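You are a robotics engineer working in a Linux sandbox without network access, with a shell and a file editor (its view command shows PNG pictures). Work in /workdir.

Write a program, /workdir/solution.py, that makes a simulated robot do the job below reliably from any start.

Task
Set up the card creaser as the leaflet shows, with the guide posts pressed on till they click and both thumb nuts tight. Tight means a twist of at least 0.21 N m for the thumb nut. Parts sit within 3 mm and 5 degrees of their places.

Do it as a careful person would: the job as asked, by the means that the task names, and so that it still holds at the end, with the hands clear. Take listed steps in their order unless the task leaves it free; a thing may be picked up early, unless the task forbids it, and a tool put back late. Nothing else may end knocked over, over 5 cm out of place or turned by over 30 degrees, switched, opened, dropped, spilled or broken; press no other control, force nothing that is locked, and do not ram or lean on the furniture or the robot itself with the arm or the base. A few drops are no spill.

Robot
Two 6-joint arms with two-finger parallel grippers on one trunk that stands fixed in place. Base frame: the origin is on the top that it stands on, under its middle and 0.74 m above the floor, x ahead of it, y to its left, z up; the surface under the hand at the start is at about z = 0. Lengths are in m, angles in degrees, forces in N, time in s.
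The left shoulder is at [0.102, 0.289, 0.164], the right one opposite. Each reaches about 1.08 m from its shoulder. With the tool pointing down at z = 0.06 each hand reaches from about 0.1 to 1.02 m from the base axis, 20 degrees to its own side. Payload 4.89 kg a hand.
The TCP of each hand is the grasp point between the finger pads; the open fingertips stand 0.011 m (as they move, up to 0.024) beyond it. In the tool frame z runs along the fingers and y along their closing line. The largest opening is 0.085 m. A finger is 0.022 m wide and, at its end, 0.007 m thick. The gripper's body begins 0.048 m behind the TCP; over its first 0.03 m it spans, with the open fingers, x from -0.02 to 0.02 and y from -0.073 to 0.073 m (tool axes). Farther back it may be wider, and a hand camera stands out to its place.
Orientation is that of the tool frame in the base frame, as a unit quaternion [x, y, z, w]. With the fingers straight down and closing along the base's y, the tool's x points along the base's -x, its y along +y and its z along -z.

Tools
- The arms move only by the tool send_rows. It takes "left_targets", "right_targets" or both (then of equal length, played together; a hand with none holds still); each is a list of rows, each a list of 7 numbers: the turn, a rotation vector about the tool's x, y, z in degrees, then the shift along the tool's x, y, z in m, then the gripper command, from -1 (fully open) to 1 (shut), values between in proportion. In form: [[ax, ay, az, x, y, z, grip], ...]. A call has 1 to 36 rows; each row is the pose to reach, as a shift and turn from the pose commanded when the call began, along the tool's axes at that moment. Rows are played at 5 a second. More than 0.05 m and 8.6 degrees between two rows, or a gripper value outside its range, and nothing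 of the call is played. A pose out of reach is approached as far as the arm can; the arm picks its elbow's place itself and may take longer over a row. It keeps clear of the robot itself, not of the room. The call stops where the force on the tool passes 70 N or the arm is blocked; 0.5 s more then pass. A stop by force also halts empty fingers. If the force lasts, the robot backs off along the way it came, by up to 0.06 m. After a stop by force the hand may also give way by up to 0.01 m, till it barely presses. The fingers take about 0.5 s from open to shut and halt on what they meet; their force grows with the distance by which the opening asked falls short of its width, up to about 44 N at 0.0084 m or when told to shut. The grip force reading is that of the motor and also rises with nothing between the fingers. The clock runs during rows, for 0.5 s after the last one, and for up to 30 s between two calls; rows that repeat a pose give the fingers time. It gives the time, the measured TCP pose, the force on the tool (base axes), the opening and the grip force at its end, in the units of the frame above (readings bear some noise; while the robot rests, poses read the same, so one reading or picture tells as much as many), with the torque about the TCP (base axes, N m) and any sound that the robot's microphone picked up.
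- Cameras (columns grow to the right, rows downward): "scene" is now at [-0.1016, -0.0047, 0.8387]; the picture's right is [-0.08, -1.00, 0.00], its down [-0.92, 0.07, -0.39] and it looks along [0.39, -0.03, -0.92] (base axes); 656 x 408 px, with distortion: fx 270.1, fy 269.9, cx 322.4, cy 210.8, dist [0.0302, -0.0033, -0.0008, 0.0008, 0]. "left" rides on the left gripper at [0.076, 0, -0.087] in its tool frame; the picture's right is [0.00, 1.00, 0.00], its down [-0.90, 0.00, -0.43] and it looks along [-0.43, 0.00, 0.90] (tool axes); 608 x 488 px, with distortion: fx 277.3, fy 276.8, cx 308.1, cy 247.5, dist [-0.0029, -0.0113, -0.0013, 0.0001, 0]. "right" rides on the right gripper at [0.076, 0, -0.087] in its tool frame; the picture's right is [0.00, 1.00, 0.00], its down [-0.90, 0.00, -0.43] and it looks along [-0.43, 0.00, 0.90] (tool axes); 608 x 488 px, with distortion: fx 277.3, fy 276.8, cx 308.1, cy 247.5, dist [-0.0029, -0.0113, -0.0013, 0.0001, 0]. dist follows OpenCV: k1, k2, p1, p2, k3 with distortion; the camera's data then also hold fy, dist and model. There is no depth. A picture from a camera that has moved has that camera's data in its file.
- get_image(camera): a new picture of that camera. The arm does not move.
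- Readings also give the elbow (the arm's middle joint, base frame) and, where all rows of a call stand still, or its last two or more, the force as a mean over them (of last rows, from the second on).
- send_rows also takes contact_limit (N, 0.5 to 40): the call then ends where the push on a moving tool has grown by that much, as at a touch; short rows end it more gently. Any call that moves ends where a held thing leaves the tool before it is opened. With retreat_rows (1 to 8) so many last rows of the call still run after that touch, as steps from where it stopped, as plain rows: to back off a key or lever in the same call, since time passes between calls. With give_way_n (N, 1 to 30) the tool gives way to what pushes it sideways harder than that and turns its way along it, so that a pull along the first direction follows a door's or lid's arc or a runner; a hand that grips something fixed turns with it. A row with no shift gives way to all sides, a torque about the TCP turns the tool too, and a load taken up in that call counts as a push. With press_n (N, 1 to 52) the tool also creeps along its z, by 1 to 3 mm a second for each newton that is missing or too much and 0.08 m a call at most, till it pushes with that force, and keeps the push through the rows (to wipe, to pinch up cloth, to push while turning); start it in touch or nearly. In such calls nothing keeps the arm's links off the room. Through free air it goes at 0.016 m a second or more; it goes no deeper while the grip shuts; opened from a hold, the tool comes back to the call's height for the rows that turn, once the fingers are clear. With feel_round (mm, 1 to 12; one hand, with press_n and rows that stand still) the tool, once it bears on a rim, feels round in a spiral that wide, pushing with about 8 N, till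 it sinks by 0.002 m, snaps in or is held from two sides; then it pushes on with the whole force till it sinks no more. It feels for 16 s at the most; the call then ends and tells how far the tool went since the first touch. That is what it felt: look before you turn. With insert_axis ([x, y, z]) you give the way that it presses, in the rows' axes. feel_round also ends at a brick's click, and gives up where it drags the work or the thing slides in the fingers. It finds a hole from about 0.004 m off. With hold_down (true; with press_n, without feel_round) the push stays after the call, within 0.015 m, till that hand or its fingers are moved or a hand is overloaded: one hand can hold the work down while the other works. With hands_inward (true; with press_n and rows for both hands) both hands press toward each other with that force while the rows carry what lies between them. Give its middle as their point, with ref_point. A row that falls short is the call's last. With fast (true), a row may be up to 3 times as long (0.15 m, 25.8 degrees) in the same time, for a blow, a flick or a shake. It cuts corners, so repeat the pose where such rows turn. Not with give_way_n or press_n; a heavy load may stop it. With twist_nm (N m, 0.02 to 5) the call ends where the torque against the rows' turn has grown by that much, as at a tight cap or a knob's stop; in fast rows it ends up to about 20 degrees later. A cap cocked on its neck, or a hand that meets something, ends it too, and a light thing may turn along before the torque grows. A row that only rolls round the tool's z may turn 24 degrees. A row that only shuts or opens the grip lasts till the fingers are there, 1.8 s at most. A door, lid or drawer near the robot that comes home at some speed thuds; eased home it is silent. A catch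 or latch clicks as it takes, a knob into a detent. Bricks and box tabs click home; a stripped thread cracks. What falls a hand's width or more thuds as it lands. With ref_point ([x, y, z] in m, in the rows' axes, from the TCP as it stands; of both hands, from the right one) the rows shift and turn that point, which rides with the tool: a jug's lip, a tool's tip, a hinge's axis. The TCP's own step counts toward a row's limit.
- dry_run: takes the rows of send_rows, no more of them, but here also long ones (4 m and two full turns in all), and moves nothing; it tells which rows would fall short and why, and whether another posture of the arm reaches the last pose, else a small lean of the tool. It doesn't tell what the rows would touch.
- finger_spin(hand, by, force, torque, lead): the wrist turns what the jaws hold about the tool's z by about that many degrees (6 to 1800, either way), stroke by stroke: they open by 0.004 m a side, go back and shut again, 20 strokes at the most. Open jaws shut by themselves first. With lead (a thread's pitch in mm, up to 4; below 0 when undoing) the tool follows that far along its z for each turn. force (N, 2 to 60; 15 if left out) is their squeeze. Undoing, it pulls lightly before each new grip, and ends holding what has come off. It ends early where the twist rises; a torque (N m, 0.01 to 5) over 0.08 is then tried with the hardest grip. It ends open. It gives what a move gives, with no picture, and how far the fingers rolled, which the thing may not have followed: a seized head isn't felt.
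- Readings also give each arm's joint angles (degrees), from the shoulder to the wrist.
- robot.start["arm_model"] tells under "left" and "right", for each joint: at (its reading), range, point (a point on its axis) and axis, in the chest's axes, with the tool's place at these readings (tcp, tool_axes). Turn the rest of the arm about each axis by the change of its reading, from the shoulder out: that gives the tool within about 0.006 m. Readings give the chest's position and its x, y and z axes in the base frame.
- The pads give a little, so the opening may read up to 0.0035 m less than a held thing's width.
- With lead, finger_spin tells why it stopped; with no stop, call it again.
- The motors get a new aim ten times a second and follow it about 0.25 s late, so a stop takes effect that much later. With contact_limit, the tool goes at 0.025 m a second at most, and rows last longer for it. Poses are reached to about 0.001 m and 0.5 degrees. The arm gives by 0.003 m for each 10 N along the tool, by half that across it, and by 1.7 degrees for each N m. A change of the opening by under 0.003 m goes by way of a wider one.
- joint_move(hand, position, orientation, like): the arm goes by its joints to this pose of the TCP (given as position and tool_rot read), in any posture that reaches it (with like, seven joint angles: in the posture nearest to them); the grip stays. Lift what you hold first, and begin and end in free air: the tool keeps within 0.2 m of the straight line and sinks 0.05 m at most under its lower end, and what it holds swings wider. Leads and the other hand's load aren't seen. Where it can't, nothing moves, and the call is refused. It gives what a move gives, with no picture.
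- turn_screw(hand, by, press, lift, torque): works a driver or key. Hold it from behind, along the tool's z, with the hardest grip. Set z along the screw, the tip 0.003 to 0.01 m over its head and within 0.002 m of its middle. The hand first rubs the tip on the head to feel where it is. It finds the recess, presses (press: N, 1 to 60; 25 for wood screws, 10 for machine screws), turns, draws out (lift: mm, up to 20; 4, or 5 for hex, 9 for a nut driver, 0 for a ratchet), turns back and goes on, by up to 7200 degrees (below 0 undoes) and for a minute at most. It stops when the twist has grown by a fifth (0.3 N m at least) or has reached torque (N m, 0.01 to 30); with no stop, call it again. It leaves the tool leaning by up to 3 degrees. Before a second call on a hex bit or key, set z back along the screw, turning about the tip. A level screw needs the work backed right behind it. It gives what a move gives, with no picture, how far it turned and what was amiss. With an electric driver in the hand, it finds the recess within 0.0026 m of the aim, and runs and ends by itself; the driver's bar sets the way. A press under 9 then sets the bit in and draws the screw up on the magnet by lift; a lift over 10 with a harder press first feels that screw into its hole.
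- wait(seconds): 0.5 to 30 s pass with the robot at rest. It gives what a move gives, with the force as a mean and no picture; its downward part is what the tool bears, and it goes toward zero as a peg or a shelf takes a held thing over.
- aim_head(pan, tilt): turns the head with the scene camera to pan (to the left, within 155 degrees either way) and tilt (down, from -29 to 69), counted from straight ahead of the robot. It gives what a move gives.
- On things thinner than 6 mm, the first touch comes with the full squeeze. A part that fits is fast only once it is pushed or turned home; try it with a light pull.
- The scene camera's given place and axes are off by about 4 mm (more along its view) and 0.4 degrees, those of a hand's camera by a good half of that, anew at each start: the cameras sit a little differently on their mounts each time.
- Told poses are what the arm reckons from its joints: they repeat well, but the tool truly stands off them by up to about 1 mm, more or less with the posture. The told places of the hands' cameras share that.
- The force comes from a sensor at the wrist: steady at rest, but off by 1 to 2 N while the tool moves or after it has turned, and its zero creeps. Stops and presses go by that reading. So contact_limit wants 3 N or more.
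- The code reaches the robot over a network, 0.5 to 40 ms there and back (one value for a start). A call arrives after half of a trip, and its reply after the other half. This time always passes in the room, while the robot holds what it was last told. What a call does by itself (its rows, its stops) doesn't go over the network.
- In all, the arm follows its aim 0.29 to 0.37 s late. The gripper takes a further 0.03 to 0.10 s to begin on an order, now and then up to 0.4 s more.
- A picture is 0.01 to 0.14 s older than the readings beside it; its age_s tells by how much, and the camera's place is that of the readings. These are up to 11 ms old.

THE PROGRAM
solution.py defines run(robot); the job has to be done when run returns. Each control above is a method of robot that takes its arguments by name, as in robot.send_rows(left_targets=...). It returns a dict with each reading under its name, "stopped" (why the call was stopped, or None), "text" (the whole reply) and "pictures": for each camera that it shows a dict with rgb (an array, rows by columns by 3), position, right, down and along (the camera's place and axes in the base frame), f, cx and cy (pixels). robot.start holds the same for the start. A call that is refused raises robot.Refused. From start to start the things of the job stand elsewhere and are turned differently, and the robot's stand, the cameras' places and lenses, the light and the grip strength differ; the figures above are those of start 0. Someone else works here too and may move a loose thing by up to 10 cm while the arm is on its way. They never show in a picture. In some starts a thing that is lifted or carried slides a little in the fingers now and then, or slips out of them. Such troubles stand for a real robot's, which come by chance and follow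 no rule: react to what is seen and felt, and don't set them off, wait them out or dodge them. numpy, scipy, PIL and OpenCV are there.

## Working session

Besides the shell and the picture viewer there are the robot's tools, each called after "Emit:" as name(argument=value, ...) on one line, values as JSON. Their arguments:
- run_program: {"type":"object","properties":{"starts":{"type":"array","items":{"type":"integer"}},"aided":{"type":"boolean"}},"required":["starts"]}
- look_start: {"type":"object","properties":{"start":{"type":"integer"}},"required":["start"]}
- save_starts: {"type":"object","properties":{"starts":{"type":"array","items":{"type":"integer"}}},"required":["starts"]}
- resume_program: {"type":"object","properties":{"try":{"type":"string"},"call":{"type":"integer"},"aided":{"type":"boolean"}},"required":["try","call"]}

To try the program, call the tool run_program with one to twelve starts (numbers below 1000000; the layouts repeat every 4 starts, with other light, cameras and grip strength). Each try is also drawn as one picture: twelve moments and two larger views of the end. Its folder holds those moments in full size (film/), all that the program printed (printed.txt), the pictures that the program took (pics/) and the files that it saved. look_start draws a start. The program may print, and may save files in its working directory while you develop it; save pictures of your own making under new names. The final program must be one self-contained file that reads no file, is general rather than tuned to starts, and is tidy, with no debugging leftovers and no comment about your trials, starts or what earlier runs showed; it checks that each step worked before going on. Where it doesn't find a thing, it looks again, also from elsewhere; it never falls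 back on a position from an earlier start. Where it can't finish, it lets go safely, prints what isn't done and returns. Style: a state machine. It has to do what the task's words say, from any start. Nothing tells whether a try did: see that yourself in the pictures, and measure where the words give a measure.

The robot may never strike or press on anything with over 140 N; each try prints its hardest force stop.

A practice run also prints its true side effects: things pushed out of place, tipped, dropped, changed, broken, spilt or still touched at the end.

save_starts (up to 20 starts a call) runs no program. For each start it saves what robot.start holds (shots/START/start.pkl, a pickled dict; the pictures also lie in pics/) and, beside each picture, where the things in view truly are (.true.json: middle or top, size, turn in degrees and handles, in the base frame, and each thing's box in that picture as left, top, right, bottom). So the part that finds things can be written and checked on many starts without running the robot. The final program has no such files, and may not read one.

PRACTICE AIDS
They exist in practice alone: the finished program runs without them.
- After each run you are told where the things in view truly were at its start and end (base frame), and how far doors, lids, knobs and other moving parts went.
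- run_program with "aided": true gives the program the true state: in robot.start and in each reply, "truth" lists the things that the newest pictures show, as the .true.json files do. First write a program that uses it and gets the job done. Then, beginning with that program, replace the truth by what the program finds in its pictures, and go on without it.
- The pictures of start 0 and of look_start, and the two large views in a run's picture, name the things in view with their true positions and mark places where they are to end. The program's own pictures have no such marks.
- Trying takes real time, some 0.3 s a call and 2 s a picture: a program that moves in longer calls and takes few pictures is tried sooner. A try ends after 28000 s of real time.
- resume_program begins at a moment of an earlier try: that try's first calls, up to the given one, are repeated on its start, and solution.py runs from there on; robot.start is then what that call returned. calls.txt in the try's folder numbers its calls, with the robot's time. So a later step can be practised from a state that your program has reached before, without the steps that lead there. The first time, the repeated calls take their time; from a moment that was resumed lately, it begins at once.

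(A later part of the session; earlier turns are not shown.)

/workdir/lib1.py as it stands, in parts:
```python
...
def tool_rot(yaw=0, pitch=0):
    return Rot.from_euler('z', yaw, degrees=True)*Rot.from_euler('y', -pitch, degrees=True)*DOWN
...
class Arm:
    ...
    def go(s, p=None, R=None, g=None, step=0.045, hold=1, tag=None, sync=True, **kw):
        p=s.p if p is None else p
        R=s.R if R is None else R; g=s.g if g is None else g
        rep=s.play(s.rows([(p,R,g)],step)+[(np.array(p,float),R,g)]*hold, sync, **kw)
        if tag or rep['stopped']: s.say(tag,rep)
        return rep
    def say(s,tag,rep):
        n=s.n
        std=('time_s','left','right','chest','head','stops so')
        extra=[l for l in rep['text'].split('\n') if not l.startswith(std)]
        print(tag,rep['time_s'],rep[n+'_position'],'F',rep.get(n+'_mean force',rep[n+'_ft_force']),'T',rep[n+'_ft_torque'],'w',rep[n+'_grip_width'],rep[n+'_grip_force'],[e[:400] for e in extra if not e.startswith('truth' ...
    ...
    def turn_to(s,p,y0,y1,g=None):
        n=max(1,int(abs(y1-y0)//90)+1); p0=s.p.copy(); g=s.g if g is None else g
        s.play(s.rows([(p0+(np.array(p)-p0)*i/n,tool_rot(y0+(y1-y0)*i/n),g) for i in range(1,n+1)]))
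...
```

```bash
cd /workdir; python3 -c "
import cv2,numpy as np,glob
fs=sorted(glob.glob('runs/006_start0/pics/*_right.png'))[1:]
print(len(fs))
idx=[4,5,6,10,13,14,18,19,20,21,22,23]
ims=[cv2.resize(cv2.imread(fs[i])[::-1,::-1][50:330,165:435],None,fx=1.6,fy=1.6,interpolation=cv2.INTER_CUBIC) for i in idx if i<len(fs)]
while len(ims)<12: ims.append(ims[0]*0)
cv2.imwrite('v/a.png',np.vstack([np.hstack(ims[i:i+4]) for i in range(0,12,4)]))
"
cat lib1.py > solution.py; cat >> solution.py <<'EOF'
import time
def run(robot):
    R=Arm(robot,'right'); L=Arm(robot,'left')
    L.go([0.42,0.42,0.38],tool_rot(0)); R.go([0.33,-0.05,0.26],tool_rot(0)); R.turn_to([0.33,-0.05,0.26],0,45)
    seen=set()
    def test(xy,yaw,z=0.022,g=0.0):
        poses=[(R.p+(np.array([*xy,0.26])-R.p)*i/3,tool_rot(45+(yaw-45)*i/3)) for i in (1,2,3)]+[(np.array([*xy,z]),tool_rot(yaw))]
        rows=[];prev=np.zeros(3)
        for q,Q in poses:
            rows.append([*map(float,np.degrees((R.R.inv()*Q).as_rotvec())), *map(float,R.R.inv().apply(q-R.p)), g])
        t=robot.dry_run(right_targets=rows)['text']
        if 'every row' in t: return '+'
        k=''.join(c for c in t if not c.isdigit())
        if k not in seen: seen.add(k); print('   ',xy,yaw,t)
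        return '.'
    yaws=list(range(-90,200,30)); print(yaws)
    t0=time.time()
    for xy in [(0.065,-0.058),(0.084,-0.046),(0.089,-0.028),(0.08,0.0),(0.068,0.1),(0.05,-0.1),(0.12,-0.213),(0.173,-0.207),(0.2,-0.24),(0.258,-0.3),(0.17,-0.295),(0.1,-0.15)]:
        print(xy,round(np.hypot(xy[0]-0.06,xy[1]+0.42),3),''.join(test(xy,y) for y in yaws))
    print(time.time()-t0)
    def cyl(h,r,z):
        h=np.radians(h); return np.array([0.06+r*np.cos(h)+0.134*np.sin(h),0.42+r*np.sin(h)-0.134*np.cos(h),z])
    R.go([0.35,-0.25,0.26])
    L.go(cyl(20,0.3,0.68)); 
    for h in (0,-20,-45):
        L.go(cyl(h,0.24,0.70),tool_rot(h))
    L.say('tuck',L.rep); print(L.rep['left_joint angles'],L.rep['left_elbow']); robot.get_image(camera='scene')
    R.go([0.33,-0.05,0.26])
    for xy in [(0.171,0.345),(0.19,0.333),(0.199,0.246),(0.114,0.239),(0.084,0.188),(0.27,0.277),(0.321,0.373),(0.15,0.32),(0.2,0.4)]:
        print(xy,round(np.hypot(xy[0]-0.06,xy[1]-0.42),3),''.join(test(xy,y) for y in yaws))
    R.turn_to([0.171,0.345,0.26],45,135); R.say('over',R.rep); print(R.rep['right_joint angles'],R.rep['right_elbow']);robot.get_image(camera='scene'); robot.get_image(camera='right')
EOF
```

```text
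24
```

View /workdir/v/a.png

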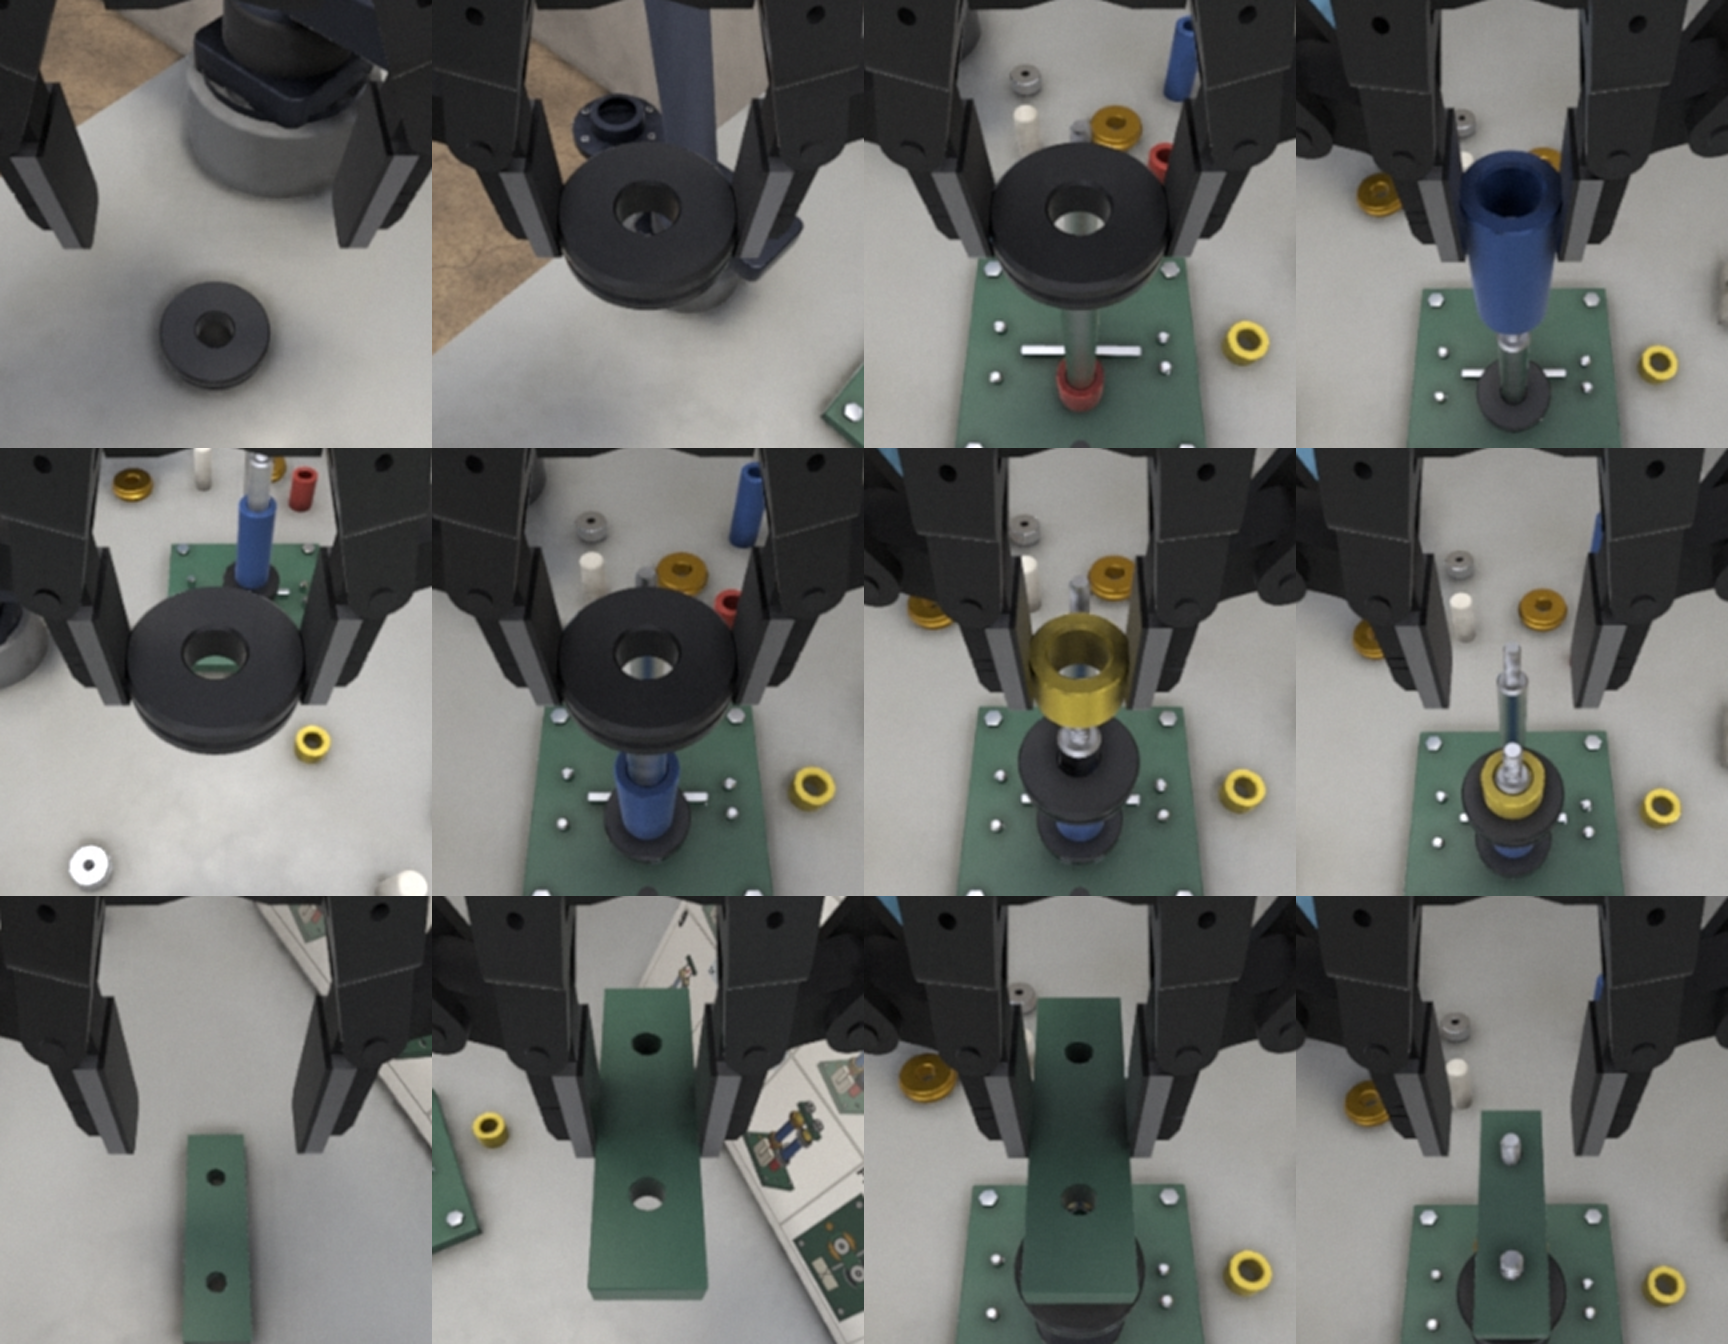

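Emit:
run_program(starts=[3], aided=true)

```text
start 3: the program ran to its end; ended at 26 s after 223 calls; force stops 0; side effects: none; picture: runs/007_start3/film.png
truly, at the start (base frame, m): red spacer middle [0.127, 0.088, 0.019], turned -67.0 degrees; ridged wheel middle [0.084, 0.188, 0.007], turned -62.0 degrees; blue spacer middle [0.353, 0.39, 0.034], turned -88.0 degrees; ridged wheel middle [0.2, 0.272, 0.007], turned -118.0 degrees; yellow spacer middle [0.27, 0.175, 0.009], turned -79.0 degrees; red spacer middle [0.116, -0.048, 0.019], turned -86.0 degrees; grooved wheel middle [0.173, -0.207, 0.007], turned -108.0 degrees; blue spacer middle [0.399, -0.277, 0.034], turned -122.0 degrees; grooved wheel middle [0.267, -0.179, 0.007], turned -61.0 degrees; yellow spacer middle [0.283, -0.1, 0.009], turned -75.0 degrees; card guide middle [0.356, 0.157, 0.023], turned -70.0 degrees; bridge bar middle [0.424, -0.034, 0.006], turned -119.0 degrees; guide post middle [0.421, 0.246, 0.024], turned -120.0 degrees; thumb nut middle [0.171, 0.345, 0.009], turned -102.0 degrees; guide post middle [0.35, -0.218, 0.024], turned -93.0 degrees; thumb nut middle [0.106, -0.203, 0.009], turned -104.0 degrees
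truly, at the end (base frame, m): red spacer middle [0.127, 0.088, 0.019], turned -67.0 degrees; ridged wheel middle [0.084, 0.188, 0.007], turned -62.0 degrees; blue spacer middle [0.353, 0.39, 0.034], turned -88.0 degrees; ridged wheel middle [0.2, 0.272, 0.007], turned -118.0 degrees; yellow spacer middle [0.27, 0.175, 0.009], turned -79.0 degrees; red spacer middle [0.116, -0.048, 0.019], turned -86.0 degrees; blue spacer middle [0.399, -0.277, 0.034], turned -122.0 degrees; grooved wheel middle [0.267, -0.179, 0.007], turned -61.0 degrees; yellow spacer middle [0.283, -0.1, 0.009], turned -75.0 degrees; card guide middle [0.356, 0.157, 0.023], turned -70.0 degrees; bridge bar middle [0.424, -0.034, 0.006], turned -119.0 degrees; guide post middle [0.421, 0.246, 0.024], turned -120.0 degrees; thumb nut middle [0.171, 0.345, 0.009], turned -102.0 degrees; guide post middle [0.35, -0.218, 0.024], turned -93.0 degrees
.12, -0.213) 0.216 ..........
(0.173, -0.207) 0.241 ..........
(0.2, -0.24) 0.228 ..........
    (0.258, -0.3) 180 right hand would fall short: row 3, 4 (row 3: joint 6 at its end (1 is at the shoulder); short by 0.011 m and 5.0 degrees; no clear posture reaches the last pose from here; it does with the tool turned by [0.0, -15.0, 0.0] degrees about the base axes)
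(0.258, -0.3) 0.232 ..........
    (0.17, -0.295) 180 right hand would fall short: row 3, 4 (row 3: joint 6 at its end (1 is at the shoulder); short by 0.01 m and 4.0 degrees; no clear posture reaches the last pose from here; it does with the tool turned by [-11.0, -11.0, 0.0] degrees about the base axes)
(0.17, -0.295) 0.167 ..........
(0.1, -0.15) 0.273 ++++++++++
30.048669576644897
tuck 18.1 [0.1347, 0.1556, 0.7] F [1.8, 1.4, 1.1] T [-0.17, 0.24, -0.03] w 0.0851 0.1 []
[45.1, -3.9, 0.0, 29.4, 25.6, 90.1, 0.3] [0.0349, 0.435, 0.588]
    (0.171, 0.345) -90 right hand would fall short: row 4 (row 4: the arm would meet the other arm; short by 0.162 m and 0.0 degrees; no clear posture reaches the last pose from here)
    (0.171, 0.345) -60 right hand would fall short: row 4 (row 4: the arm would meet the other arm; short by 0.119 m and 0.0 degrees; no clear posture reaches the last pose from here; it does with the tool turned by [-15.0, 26.0, 0.0] degrees about the base axes)
    (0.171, 0.345) 0 right hand would fall short: row 4 (row 4: the arm would meet the other arm; short by 0.129 m and 0.0 degrees; no clear posture reaches the last pose from here; it does with the tool turned by [11.0, 11.0, 0.0] degrees about the base axes)
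    (0.171, 0.345) 150 right hand would fall short: row 4 (row 4: the arm would meet the other arm; short by 0.07 m and 0.0 degrees; no clear posture reaches the last pose from here; it does with the tool turned by [13.0, -7.0, 0.0] degrees about the base axes)
(0.171, 0.345) 0.134 ..........
    (0.19, 0.333) 0 right hand would fall short: row 4 (row 4: the arm would meet the other arm; short by 0.082 m and 0.0 degrees; another posture of the arm reaches the last pose)
(0.19, 0.333) 0.156 .......+++
(0.199, 0.246) 0.223 ++++++++++
(0.114, 0.239) 0.189 ++.+++++++
(0.084, 0.188) 0.233 ++++++++++
(0.27, 0.277) 0.254 ++++++++++
(0.321, 0.373) 0.265 ++++++++++
(0.15, 0.32) 0.135 ..........
(0.2, 0.4) 0.141 ........++
over 26.1 [0.1697, 0.3441, 0.2591] F [0.6, 1.7, -0.2] T [-0.34, 0.08, -0.1] w 0.0851 0.0 []
[71.8, 39.2, 0.0, 49.7, 88.9, 90.0, -63.4] [0.1369, -0.1629, 0.494]
```

```bash
cd /workdir; cut -c1-420 runs/007_start3/printed.txt
```

```text
[-90, -60, -30, 0, 30, 60, 90, 120, 150, 180]
    (0.065, -0.058) -90 right hand would fall short: row 4 (row 4: the arm would meet the robot's body; short by 0.039 m and 0.0 degrees; no clear posture reaches the last pose from here; it does with the tool turned by [21.0, -21.0, 0.0] degrees about the base axes)
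    (0.065, -0.058) -60 right hand would fall short: row 4 (row 4: the arm would meet the robot's body; short by 0.019 m and 0.0 degrees; no clear posture reaches the last pose from here; it does with the tool turned by [-8.0, 13.0, 0.0] degrees about the base axes)
    (0.065, -0.058) -30 right hand would fall short: row 4 (row 4: the arm would meet the robot's body; short by 0.121 m and 0.0 degrees; no clear posture reaches the last pose from here; it does with the tool turned by [7.0, 13.0, 0.0] degrees about the base axes)
    (0.065, -0.058) 30 right hand would fall short: row 4 (row 4: the arm would meet the robot's body; short by 0.07 m and 0.0 degrees; no clear posture reaches the last pose from here)
(0.065, -0.058) 0.362 .......++.
(0.084, -0.046) 0.375 .+.+...+++
(0.089, -0.028) 0.393 .+..+..+++
(0.08, 0.0) 0.42 ..+.+...++
(0.068, 0.1) 0.52 ++++++++++
(0.05, -0.1) 0.32 +.++++++++
    (0.12, -0.213) 30 right hand would fall short: row 4 (row 4: the arm would meet the robot's body; short by 0.091 m and 0.0 degrees; no clear posture reaches the last pose from here; it does with the tool turned by [-13.0, -8.0, 0.0] degrees about the base axes)
(0.12, -0.213) 0.216 ..........
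(0.173, -0.207) 0.241 ..........
(0.2, -0.24) 0.228 ..........
    (0.258, -0.3) 180 right hand would fall short: row 3, 4 (row 3: joint 6 at its end (1 is at the shoulder); short by 0.011 m and 5.0 degrees; no clear posture reaches the last pose from here; it does with the tool turned by [0.0, -15.0, 0.0] degrees about the base axes)
(0.258, -0.3) 0.232 ..........
    (0.17, -0.295) 180 right hand would fall short: row 3, 4 (row 3: joint 6 at its end (1 is at the shoulder); short by 0.01 m and 4.0 degrees; no clear posture reaches the last pose from here; it does with the tool turned by [-11.0, -11.0, 0.0] degrees about the base axes)
(0.17, -0.295) 0.167 ..........
(0.1, -0.15) 0.273 ++++++++++
30.048669576644897
tuck 18.1 [0.1347, 0.1556, 0.7] F [1.8, 1.4, 1.1] T [-0.17, 0.24, -0.03] w 0.0851 0.1 []
[45.1, -3.9, 0.0, 29.4, 25.6, 90.1, 0.3] [0.0349, 0.435, 0.588]
    (0.171, 0.345) -90 right hand would fall short: row 4 (row 4: the arm would meet the other arm; short by 0.162 m and 0.0 degrees; no clear posture reaches the last pose from here)
    (0.171, 0.345) -60 right hand would fall short: row 4 (row 4: the arm would meet the other arm; short by 0.119 m and 0.0 degrees; no clear posture reaches the last pose from here; it does with the tool turned by [-15.0, 26.0, 0.0] degrees about the base axes)
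    (0.171, 0.345) 0 right hand would fall short: row 4 (row 4: the arm would meet the other arm; short by 0.129 m and 0.0 degrees; no clear posture reaches the last pose from here; it does with the tool turned by [11.0, 11.0, 0.0] degrees about the base axes)
    (0.171, 0.345) 150 right hand would fall short: row 4 (row 4: the arm would meet the other arm; short by 0.07 m and 0.0 degrees; no clear posture reaches the last pose from here; it does with the tool turned by [13.0, -7.0, 0.0] degrees about the base axes)
(0.171, 0.345) 0.134 ..........
    (0.19, 0.333) 0 right hand would fall short: row 4 (row 4: the arm would meet the other arm; short by 0.082 m and 0.0 degrees; another posture of the arm reaches the last pose)
(0.19, 0.333) 0.156 .......+++
(0.199, 0.246) 0.223 ++++++++++
(0.114, 0.239) 0.189 ++.+++++++
(0.084, 0.188) 0.233 ++++++++++
(0.27, 0.277) 0.254 ++++++++++
(0.321, 0.373) 0.265 ++++++++++
(0.15, 0.32) 0.135 ..........
(0.2, 0.4) 0.141 ........++
over 26.1 [0.1697, 0.3441, 0.2591] F [0.6, 1.7, -0.2] T [-0.34, 0.08, -0.1] w 0.0851 0.0 []
[71.8, 39.2, 0.0, 49.7, 88.9, 90.0, -63.4] [0.1369, -0.1629, 0.494]
```

```bash
cd /workdir; cat lib1.py > solution.py; cat >> solution.py <<'EOF'
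def run(robot):
    R=Arm(robot,'right'); L=Arm(robot,'left'); log=[]
    truth={}
    def snap(a,tag):
        r=robot.get_image(camera=a.n); p=dict(r['pictures'][a.n]); p['rgb']=cv2.imencode('.png',p['rgb'])[1]
        log.append(dict(tag=tag,cam=a.n,pic=p,truth=r['truth'],rep={k:v for k,v in a.rep.items() if k not in('pictures','truth','text')}))
    B=np.array([0.245,0.05,0.235])
    L.go([0.42,0.42,0.38],tool_rot(0))
    for a,s in((R,1),(L,-1)):
        a.go([*a.p[:2],max(a.p[2],0.33)]); a.go([0.35,-s*0.1,0.33],tool_rot(0)); y=0
        for yaw in (-90,0,90,180):
            a.turn_to(B,y,s*yaw); y=s*yaw; a.go(B,tool_rot(y)); snap(a,'calib')
        for p,yaw,g in (((0.14,-s*0.12,0.14),130,0),((0.30,-s*0.22,0.12),60,-0.2),((0.40,-s*0.17+0.03,0.11),20,0.1)):
            a.go([*a.p[:2],0.235]); a.turn_to([*p[:2],0.235],y,s*yaw,g); y=s*yaw; a.go(p,hold=2); snap(a,'near')
        a.go([*a.p[:2],0.35]); a.turn_to([0.42,-s*0.42,0.38],y,0,-1)
    pickle.dump(log,open('log.pkl','wb'))
EOF
```

```text
(no output)
```

Emit:
run_program(starts=[1,2,3,4,5,6,7,8], aided=true)

```text
start 1: the program ran to its end; ended at 81 s after 57 calls; force stops 0; side effects: none; picture: runs/008_start1/film.png
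truly, at the start (base frame, m): red spacer middle [0.068, 0.1, 0.019], turned -100.0 degrees; ridged wheel middle [0.104, 0.166, 0.007], turned -80.0 degrees; blue spacer middle [0.381, 0.35, 0.034], turned -64.0 degrees; ridged wheel middle [0.27, 0.277, 0.007], turned -93.0 degrees; yellow spacer middle [0.184, 0.181, 0.009], turned -125.0 degrees; red spacer middle [0.089, -0.028, 0.019], turned -100.0 degrees; grooved wheel middle [0.084, -0.103, 0.007], turned -63.0 degrees; blue spacer middle [0.258, -0.3, 0.034], turned -89.0 degrees; grooved wheel middle [0.352, -0.162, 0.007], turned -90.0 degrees; yellow spacer middle [0.214, -0.148, 0.009], turned -117.0 degrees; card guide middle [0.416, 0.189, 0.023], turned -69.0 degrees; bridge bar middle [0.363, -0.021, 0.006], turned -114.0 degrees; guide post middle [0.321, 0.373, 0.024], turned -60.0 degrees; guide post middle [0.265, -0.199, 0.024], turned -129.0 degrees; thumb nut middle [0.17, -0.295, 0.009], turned -69.0 degrees; leaflet middle [0.599, 0.123, 0.133], turned -77.0 degrees
truly, at the end (base frame, m): red spacer middle [0.068, 0.1, 0.019], turned -100.0 degrees; ridged wheel middle [0.104, 0.166, 0.007], turned -80.0 degrees; blue spacer middle [0.381, 0.35, 0.034], turned -64.0 degrees; ridged wheel middle [0.27, 0.277, 0.007], turned -93.0 degrees; yellow spacer middle [0.184, 0.181, 0.009], turned -125.0 degrees; red spacer middle [0.089, -0.028, 0.019], turned -100.0 degrees; grooved wheel middle [0.084, -0.103, 0.007], turned -63.0 degrees; blue spacer middle [0.258, -0.3, 0.034], turned -89.0 degrees; grooved wheel middle [0.352, -0.162, 0.007], turned -90.0 degrees; yellow spacer middle [0.214, -0.148, 0.009], turned -117.0 degrees; card guide middle [0.416, 0.189, 0.023], turned -69.0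 degrees; bridge bar middle [0.363, -0.021, 0.006], turned -114.0 degrees; guide post middle [0.321, 0.373, 0.024], turned -60.0 degrees; guide post middle [0.265, -0.199, 0.024], turned -129.0 degrees

start 2: the program ran to its end; ended at 79 s after 57 calls; force stops 0; side effects: none; picture: runs/008_start2/film.png
truly, at the start (base frame, m): red spacer middle [0.085, 0.085, 0.019], turned -66.0 degrees; ridged wheel middle [0.176, 0.276, 0.007], turned -90.0 degrees; blue spacer middle [0.37, 0.298, 0.034], turned -90.0 degrees; ridged wheel middle [0.264, 0.291, 0.007], turned -92.0 degrees; yellow spacer middle [0.324, 0.198, 0.009], turned -91.0 degrees; red spacer middle [0.065, -0.058, 0.019], turned -115.0 degrees; grooved wheel middle [0.099, -0.135, 0.007], turned -116.0 degrees; blue spacer middle [0.362, -0.195, 0.034], turned -70.0 degrees; grooved wheel middle [0.32, -0.12, 0.007], turned -102.0 degrees; yellow spacer middle [0.239, -0.096, 0.009], turned -88.0 degrees; card guide middle [0.405, 0.119, 0.023], turned -71.0 degrees; bridge bar middle [0.403, -0.04, 0.006], turned -121.0 degrees; guide post middle [0.201, 0.224, 0.024], turned -78.0 degrees; guide post middle [0.294, -0.236, 0.024], turned -67.0 degrees; thumb nut middle [0.2, -0.24, 0.009], turned -95.0 degrees; leaflet middle [0.636, 0.163, 0.133], turned -93.0 degrees
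truly, at the end (base frame, m): red spacer middle [0.085, 0.085, 0.019], turned -66.0 degrees; ridged wheel middle [0.176, 0.276, 0.007], turned -90.0 degrees; blue spacer middle [0.37, 0.298, 0.034], turned -90.0 degrees; ridged wheel middle [0.264, 0.291, 0.007], turned -92.0 degrees; yellow spacer middle [0.324, 0.198, 0.009], turned -91.0 degrees; red spacer middle [0.065, -0.058, 0.019], turned -115.0 degrees; grooved wheel middle [0.099, -0.135, 0.007], turned -116.0 degrees; blue spacer middle [0.362, -0.195, 0.034], turned -70.0 degrees; grooved wheel middle [0.32, -0.12, 0.007], turned -102.0 degrees; yellow spacer middle [0.239, -0.096, 0.009], turned -88.0 degrees; card guide middle [0.405, 0.119, 0.023], turned -71.0 degrees; bridge bar middle [0.403, -0.04, 0.006], turned -121.0 degrees; guide post middle [0.201, 0.224, 0.024], turned -78.0 degrees; thumb nut middle [0.103, 0.274, 0.009], turned -59.0 degrees; guide post middle [0.294, -0.236, 0.024], turned -67.0 degrees; thumb nut middle [0.2, -0.24, 0.009], turned -95.0 degrees

start 3: the program ran to its end; ended at 81 s after 57 calls; force stops 0; side effects: none; picture: runs/008_start3/film.png
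truly, at the start (base frame, m): red spacer middle [0.127, 0.088, 0.019], turned -67.0 degrees; ridged wheel middle [0.084, 0.188, 0.007], turned -62.0 degrees; blue spacer middle [0.353, 0.39, 0.034], turned -88.0 degrees; ridged wheel middle [0.2, 0.272, 0.007], turned -118.0 degrees; yellow spacer middle [0.27, 0.175, 0.009], turned -79.0 degrees; red spacer middle [0.116, -0.048, 0.019], turned -86.0 degrees; grooved wheel middle [0.173, -0.207, 0.007], turned -108.0 degrees; blue spacer middle [0.399, -0.277, 0.034], turned -122.0 degrees; grooved wheel middle [0.267, -0.179, 0.007], turned -61.0 degrees; yellow spacer middle [0.283, -0.1, 0.009], turned -75.0 degrees; card guide middle [0.356, 0.157, 0.023], turned -70.0 degrees; bridge bar middle [0.424, -0.034, 0.006], turned -119.0 degrees; guide post middle [0.421, 0.246, 0.024], turned -120.0 degrees; thumb nut middle [0.171, 0.345, 0.009], turned -102.0 degrees; guide post middle [0.35, -0.218, 0.024], turned -93.0 degrees; thumb nut middle [0.106, -0.203, 0.009], turned -104.0 degrees
truly, at the end (base frame, m): red spacer middle [0.127, 0.088, 0.019], turned -67.0 degrees; ridged wheel middle [0.084, 0.188, 0.007], turned -62.0 degrees; blue spacer middle [0.353, 0.39, 0.034], turned -88.0 degrees; ridged wheel middle [0.2, 0.272, 0.007], turned -118.0 degrees; yellow spacer middle [0.27, 0.175, 0.009], turned -79.0 degrees; red spacer middle [0.116, -0.048, 0.019], turned -86.0 degrees; grooved wheel middle [0.173, -0.207, 0.007], turned -108.0 degrees; blue spacer middle [0.399, -0.277, 0.034], turned -122.0 degrees; grooved wheel middle [0.267, -0.179, 0.007], turned -61.0 degrees; yellow spacer middle [0.283, -0.1, 0.009], turned -75.0 degrees; card guide middle [0.356, 0.157, 0.023], turned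 -70.0 degrees; bridge bar middle [0.424, -0.034, 0.006], turned -119.0 degrees; guide post middle [0.421, 0.246, 0.024], turned -120.0 degrees; guide post middle [0.35, -0.218, 0.024], turned -93.0 degrees; thumb nut middle [0.106, -0.203, 0.009], turned -104.0 degrees

start 4: the program ran to its end; ended at 80 s after 57 calls; force stops 0; side effects: none; picture: runs/008_start4/film.png
truly, at the start (base frame, m): red spacer middle [0.313, 0.21, 0.019], turned -97.0 degrees; ridged wheel middle [0.114, 0.239, 0.007], turned -68.0 degrees; blue spacer middle [0.338, 0.328, 0.034], turned -90.0 degrees; ridged wheel middle [0.276, 0.272, 0.007], turned -84.0 degrees; yellow spacer middle [0.361, 0.061, 0.009], turned -104.0 degrees; red spacer middle [0.084, -0.046, 0.019], turned -122.0 degrees; grooved wheel middle [0.068, -0.119, 0.007], turned -103.0 degrees; blue spacer middle [0.302, -0.308, 0.034], turned -114.0 degrees; grooved wheel middle [0.216, -0.203, 0.007], turned -121.0 degrees; yellow spacer middle [0.295, -0.111, 0.009], turned -122.0 degrees; card guide middle [0.44, 0.125, 0.023], turned -105.0 degrees; bridge bar middle [0.424, -0.14, 0.006], turned -115.0 degrees; guide post middle [0.199, 0.246, 0.024], turned -89.0 degrees; guide post middle [0.343, -0.232, 0.024], turned -93.0 degrees; thumb nut middle [0.12, -0.213, 0.009], turned -70.0 degrees; leaflet middle [0.646, -0.035, 0.133], turned -93.0 degrees
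truly, at the end (base frame, m): red spacer middle [0.313, 0.21, 0.019], turned -97.0 degrees; ridged wheel middle [0.114, 0.239, 0.007], turned -68.0 degrees; blue spacer middle [0.338, 0.328, 0.034], turned -90.0 degrees; ridged wheel middle [0.276, 0.272, 0.007], turned -84.0 degrees; yellow spacer middle [0.361, 0.061, 0.009], turned -104.0 degrees; red spacer middle [0.084, -0.046, 0.019], turned -122.0 degrees; grooved wheel middle [0.068, -0.119, 0.007], turned -103.0 degrees; blue spacer middle [0.302, -0.308, 0.034], turned -114.0 degrees; grooved wheel middle [0.216, -0.203, 0.007], turned -121.0 degrees; yellow spacer middle [0.295, -0.111, 0.009], turned -122.0 degrees; card guide middle [0.44, 0.125, 0.023], turned -105.0 degrees; bridge bar middle [0.424, -0.14, 0.006], turned -115.0 degrees; guide post middle [0.199, 0.246, 0.024], turned -89.0 degrees; guide post middle [0.343, -0.232, 0.024], turned -93.0 degrees; thumb nut middle [0.12, -0.213, 0.009], turned -70.0 degrees

start 5: the program ran to its end; ended at 78 s after 57 calls; force stops 0; side effects: none; picture: runs/008_start5/film.png
truly, at the start (base frame, m): red spacer middle [0.068, 0.1, 0.019], turned -100.0 degrees; ridged wheel middle [0.104, 0.166, 0.007], turned -80.0 degrees; blue spacer middle [0.381, 0.35, 0.034], turned -64.0 degrees; ridged wheel middle [0.27, 0.277, 0.007], turned -93.0 degrees; yellow spacer middle [0.184, 0.181, 0.009], turned -125.0 degrees; red spacer middle [0.089, -0.028, 0.019], turned -100.0 degrees; grooved wheel middle [0.084, -0.103, 0.007], turned -63.0 degrees; blue spacer middle [0.258, -0.3, 0.034], turned -89.0 degrees; grooved wheel middle [0.352, -0.162, 0.007], turned -90.0 degrees; yellow spacer middle [0.214, -0.148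, 0.009], turned -117.0 degrees; card guide middle [0.416, 0.189, 0.023], turned -69.0 degrees; bridge bar middle [0.363, -0.021, 0.006], turned -114.0 degrees; guide post middle [0.321, 0.373, 0.024], turned -60.0 degrees; guide post middle [0.265, -0.199, 0.024], turned -129.0 degrees; thumb nut middle [0.17, -0.295, 0.009], turned -69.0 degrees; leaflet middle [0.599, 0.123, 0.133], turned -77.0 degrees
truly, at the end (base frame, m): red spacer middle [0.068, 0.1, 0.019], turned -100.0 degrees; ridged wheel middle [0.104, 0.166, 0.007], turned -80.0 degrees; blue spacer middle [0.381, 0.35, 0.034], turned -64.0 degrees; ridged wheel middle [0.27, 0.277, 0.007], turned -93.0 degrees; yellow spacer middle [0.184, 0.181, 0.009], turned -125.0 degrees; red spacer middle [0.089, -0.028, 0.019], turned -100.0 degrees; grooved wheel middle [0.084, -0.103, 0.007], turned -63.0 degrees; blue spacer middle [0.258, -0.3, 0.034], turned -89.0 degrees; grooved wheel middle [0.352, -0.162, 0.007], turned -90.0 degrees; yellow spacer middle [0.214, -0.148, 0.009], turned -117.0 degrees; card guide middle [0.416, 0.189, 0.023], turned -69.0 degrees; bridge bar middle [0.363, -0.021, 0.006], turned -114.0 degrees; guide post middle [0.321, 0.373, 0.024], turned -60.0 degrees; guide post middle [0.265, -0.199, 0.024], turned -129.0 degrees

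start 6: the program ran to its end; ended at 78 s after 57 calls; force stops 0; side effects: none; picture: runs/008_start6/film.png
truly, at the start (base frame, m): red spacer middle [0.085, 0.085, 0.019], turned -66.0 degrees; ridged wheel middle [0.176, 0.276, 0.007], turned -90.0 degrees; blue spacer middle [0.37, 0.298, 0.034], turned -90.0 degrees; ridged wheel middle [0.264, 0.291, 0.007], turned -92.0 degrees; yellow spacer middle [0.324, 0.198, 0.009], turned -91.0 degrees; red spacer middle [0.065, -0.058, 0.019], turned -115.0 degrees; grooved wheel middle [0.099, -0.135, 0.007], turned -116.0 degrees; blue spacer middle [0.361, -0.195, 0.034], turned -70.0 degrees; grooved wheel middle [0.32, -0.12, 0.007], turned -102.0 degrees; yellow spacer middle [0.239, -0.096, 0.009], turned -88.0 degrees; card guide middle [0.405, 0.119, 0.023], turned -71.0 degrees; bridge bar middle [0.403, -0.04, 0.006], turned -121.0 degrees; guide post middle [0.201, 0.224, 0.024], turned -78.0 degrees; guide post middle [0.294, -0.236, 0.024], turned -67.0 degrees; thumb nut middle [0.2, -0.24, 0.009], turned -95.0 degrees; leaflet middle [0.636, 0.163, 0.133], turned -93.0 degrees
truly, at the end (base frame, m): red spacer middle [0.085, 0.085, 0.019], turned -66.0 degrees; ridged wheel middle [0.176, 0.276, 0.007], turned -90.0 degrees; blue spacer middle [0.37, 0.298, 0.034], turned -90.0 degrees; ridged wheel middle [0.264, 0.291, 0.007], turned -92.0 degrees; yellow spacer middle [0.324, 0.198, 0.009], turned -91.0 degrees; red spacer middle [0.065, -0.058, 0.019], turned -115.0 degrees; grooved wheel middle [0.099, -0.135, 0.007], turned -116.0 degrees; blue spacer middle [0.361, -0.195, 0.034], turned -70.0 degrees; grooved wheel middle [0.32, -0.12, 0.007], turned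 -102.0 degrees; yellow spacer middle [0.239, -0.096, 0.009], turned -88.0 degrees; card guide middle [0.405, 0.119, 0.023], turned -71.0 degrees; bridge bar middle [0.403, -0.04, 0.006], turned -121.0 degrees; guide post middle [0.201, 0.224, 0.024], turned -78.0 degrees; thumb nut middle [0.103, 0.274, 0.009], turned -59.0 degrees; guide post middle [0.294, -0.236, 0.024], turned -67.0 degrees; thumb nut middle [0.2, -0.24, 0.009], turned -95.0 degrees

start 7: the program ran to its end; ended at 81 s after 57 calls; force stops 0; side effects: none; picture: runs/008_start7/film.png
truly, at the start (base frame, m): red spacer middle [0.127, 0.088, 0.019], turned -67.0 degrees; ridged wheel middle [0.084, 0.188, 0.007], turned -62.0 degrees; blue spacer middle [0.353, 0.39, 0.034], turned -88.0 degrees; ridged wheel middle [0.2, 0.272, 0.007], turned -118.0 degrees; yellow spacer middle [0.27, 0.175, 0.009], turned -79.0 degrees; red spacer middle [0.116, -0.048, 0.019], turned -86.0 degrees; grooved wheel middle [0.173, -0.207, 0.007], turned -108.0 degrees; blue spacer middle [0.399, -0.277, 0.034], turned -122.0 degrees; grooved wheel middle [0.267, -0.179, 0.007], turned -61.0 degrees; yellow spacer middle [0.283, -0.1, 0.009], turned -75.0 degrees; card guide middle [0.356, 0.157, 0.023], turned -70.0 degrees; bridge bar middle [0.424, -0.034, 0.006], turned -119.0 degrees; guide post middle [0.421, 0.246, 0.024], turned -120.0 degrees; guide post middle [0.35, -0.218, 0.024], turned -93.0 degrees; thumb nut middle [0.106, -0.203, 0.009], turned -104.0 degrees; leaflet middle [0.626, -0.049, 0.133], turned -92.0 degrees
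truly, at the end (base frame, m): red spacer middle [0.127, 0.088, 0.019], turned -67.0 degrees; ridged wheel middle [0.084, 0.188, 0.007], turned -62.0 degrees; blue spacer middle [0.353, 0.39, 0.034], turned -88.0 degrees; ridged wheel middle [0.2, 0.272, 0.007], turned -118.0 degrees; yellow spacer middle [0.27, 0.175, 0.009], turned -79.0 degrees; red spacer middle [0.116, -0.048, 0.019], turned -86.0 degrees; grooved wheel middle [0.173, -0.207, 0.007], turned -108.0 degrees; blue spacer middle [0.399, -0.277, 0.034], turned -122.0 degrees; grooved wheel middle [0.267, -0.179, 0.007], turned -61.0 degrees; yellow spacer middle [0.283, -0.1, 0.009], turned -75.0 degrees; card guide middle [0.356, 0.157, 0.023], turned -70.0 degrees; bridge bar middle [0.424, -0.034, 0.006], turned -119.0 degrees; guide post middle [0.421, 0.246, 0.024], turned -120.0 degrees; guide post middle [0.35, -0.218, 0.024], turned -93.0 degrees; thumb nut middle [0.106, -0.203, 0.009], turned -104.0 degrees

start 8: the program ran to its end; ended at 81 s after 57 calls; force stops 0; side effects: none; picture: runs/008_start8/film.png
truly, at the start (base frame, m): red spacer middle [0.313, 0.21, 0.019], turned -97.0 degrees; ridged wheel middle [0.114, 0.239, 0.007], turned -68.0 degrees; blue spacer middle [0.338, 0.328, 0.034], turned -90.0 degrees; ridged wheel middle [0.276, 0.272, 0.007], turned -84.0 degrees; yellow spacer middle [0.361, 0.061, 0.009], turned -104.0 degrees; red spacer middle [0.084, -0.046, 0.019], turned -122.0 degrees; grooved wheel middle [0.068, -0.119, 0.007], turned -103.0 degrees; blue spacer middle [0.302, -0.308, 0.034], turned -114.0 degrees; grooved wheel middle [0.216, -0.203, 0.007], turned -121.0 degrees; yellow spacer middle [0.295, -0.111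, 0.009], turned -122.0 degrees; card guide middle [0.44, 0.125, 0.023], turned -105.0 degrees; bridge bar middle [0.424, -0.14, 0.006], turned -115.0 degrees; guide post middle [0.199, 0.246, 0.024], turned -89.0 degrees; thumb nut middle [0.19, 0.333, 0.009], turned -66.0 degrees; guide post middle [0.343, -0.232, 0.024], turned -93.0 degrees; thumb nut middle [0.12, -0.213, 0.009], turned -70.0 degrees
truly, at the end (base frame, m): red spacer middle [0.313, 0.21, 0.019], turned -97.0 degrees; ridged wheel middle [0.114, 0.239, 0.007], turned -68.0 degrees; blue spacer middle [0.338, 0.328, 0.034], turned -90.0 degrees; ridged wheel middle [0.276, 0.272, 0.007], turned -84.0 degrees; yellow spacer middle [0.361, 0.061, 0.009], turned -104.0 degrees; red spacer middle [0.084, -0.046, 0.019], turned -122.0 degrees; grooved wheel middle [0.068, -0.119, 0.007], turned -103.0 degrees; blue spacer middle [0.302, -0.308, 0.034], turned -114.0 degrees; grooved wheel middle [0.216, -0.203, 0.007], turned -121.0 degrees; yellow spacer middle [0.295, -0.111, 0.009], turned -122.0 degrees; card guide middle [0.44, 0.125, 0.023], turned -105.0 degrees; bridge bar middle [0.424, -0.14, 0.006], turned -115.0 degrees; guide post middle [0.199, 0.246, 0.024], turned -89.0 degrees; guide post middle [0.343, -0.232, 0.024], turned -93.0 degrees; thumb nut middle [0.12, -0.213, 0.009], turned -70.0 degrees
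```

```bash
cd /workdir; ls runs
```

```text
002_start1
003_start0
004_start0
005_start0
006_start0
007_start3
008_start1
008_start2
008_start3
008_start4
008_start5
008_start6
008_start7
008_start8
```

```bash
cd /workdir; python3 -c "
import pickle,cv2,numpy as np
ims=[]
for s,i in zip(range(1,9),(5,12,11,6,4,13,2,9)):
    L=pickle.load(open(f'runs/008_start{s}/log.pkl','rb'))
    ims.append(cv2.imdecode(L[i]['pic']['rgb'],1)[::-1,::-1,::-1][80:,4:604])
L=pickle.load(open(f'runs/008_start3/log.pkl','rb')); ims.append(cv2.imdecode(L[5]['pic']['rgb'],1)[::-1,::-1,::-1][80:,4:604])
cv2.imwrite('v/a.png',np.vstack([np.hstack(ims[i:i+3]) for i in range(0,9,3)]))
"
```

```text
(no output)
```

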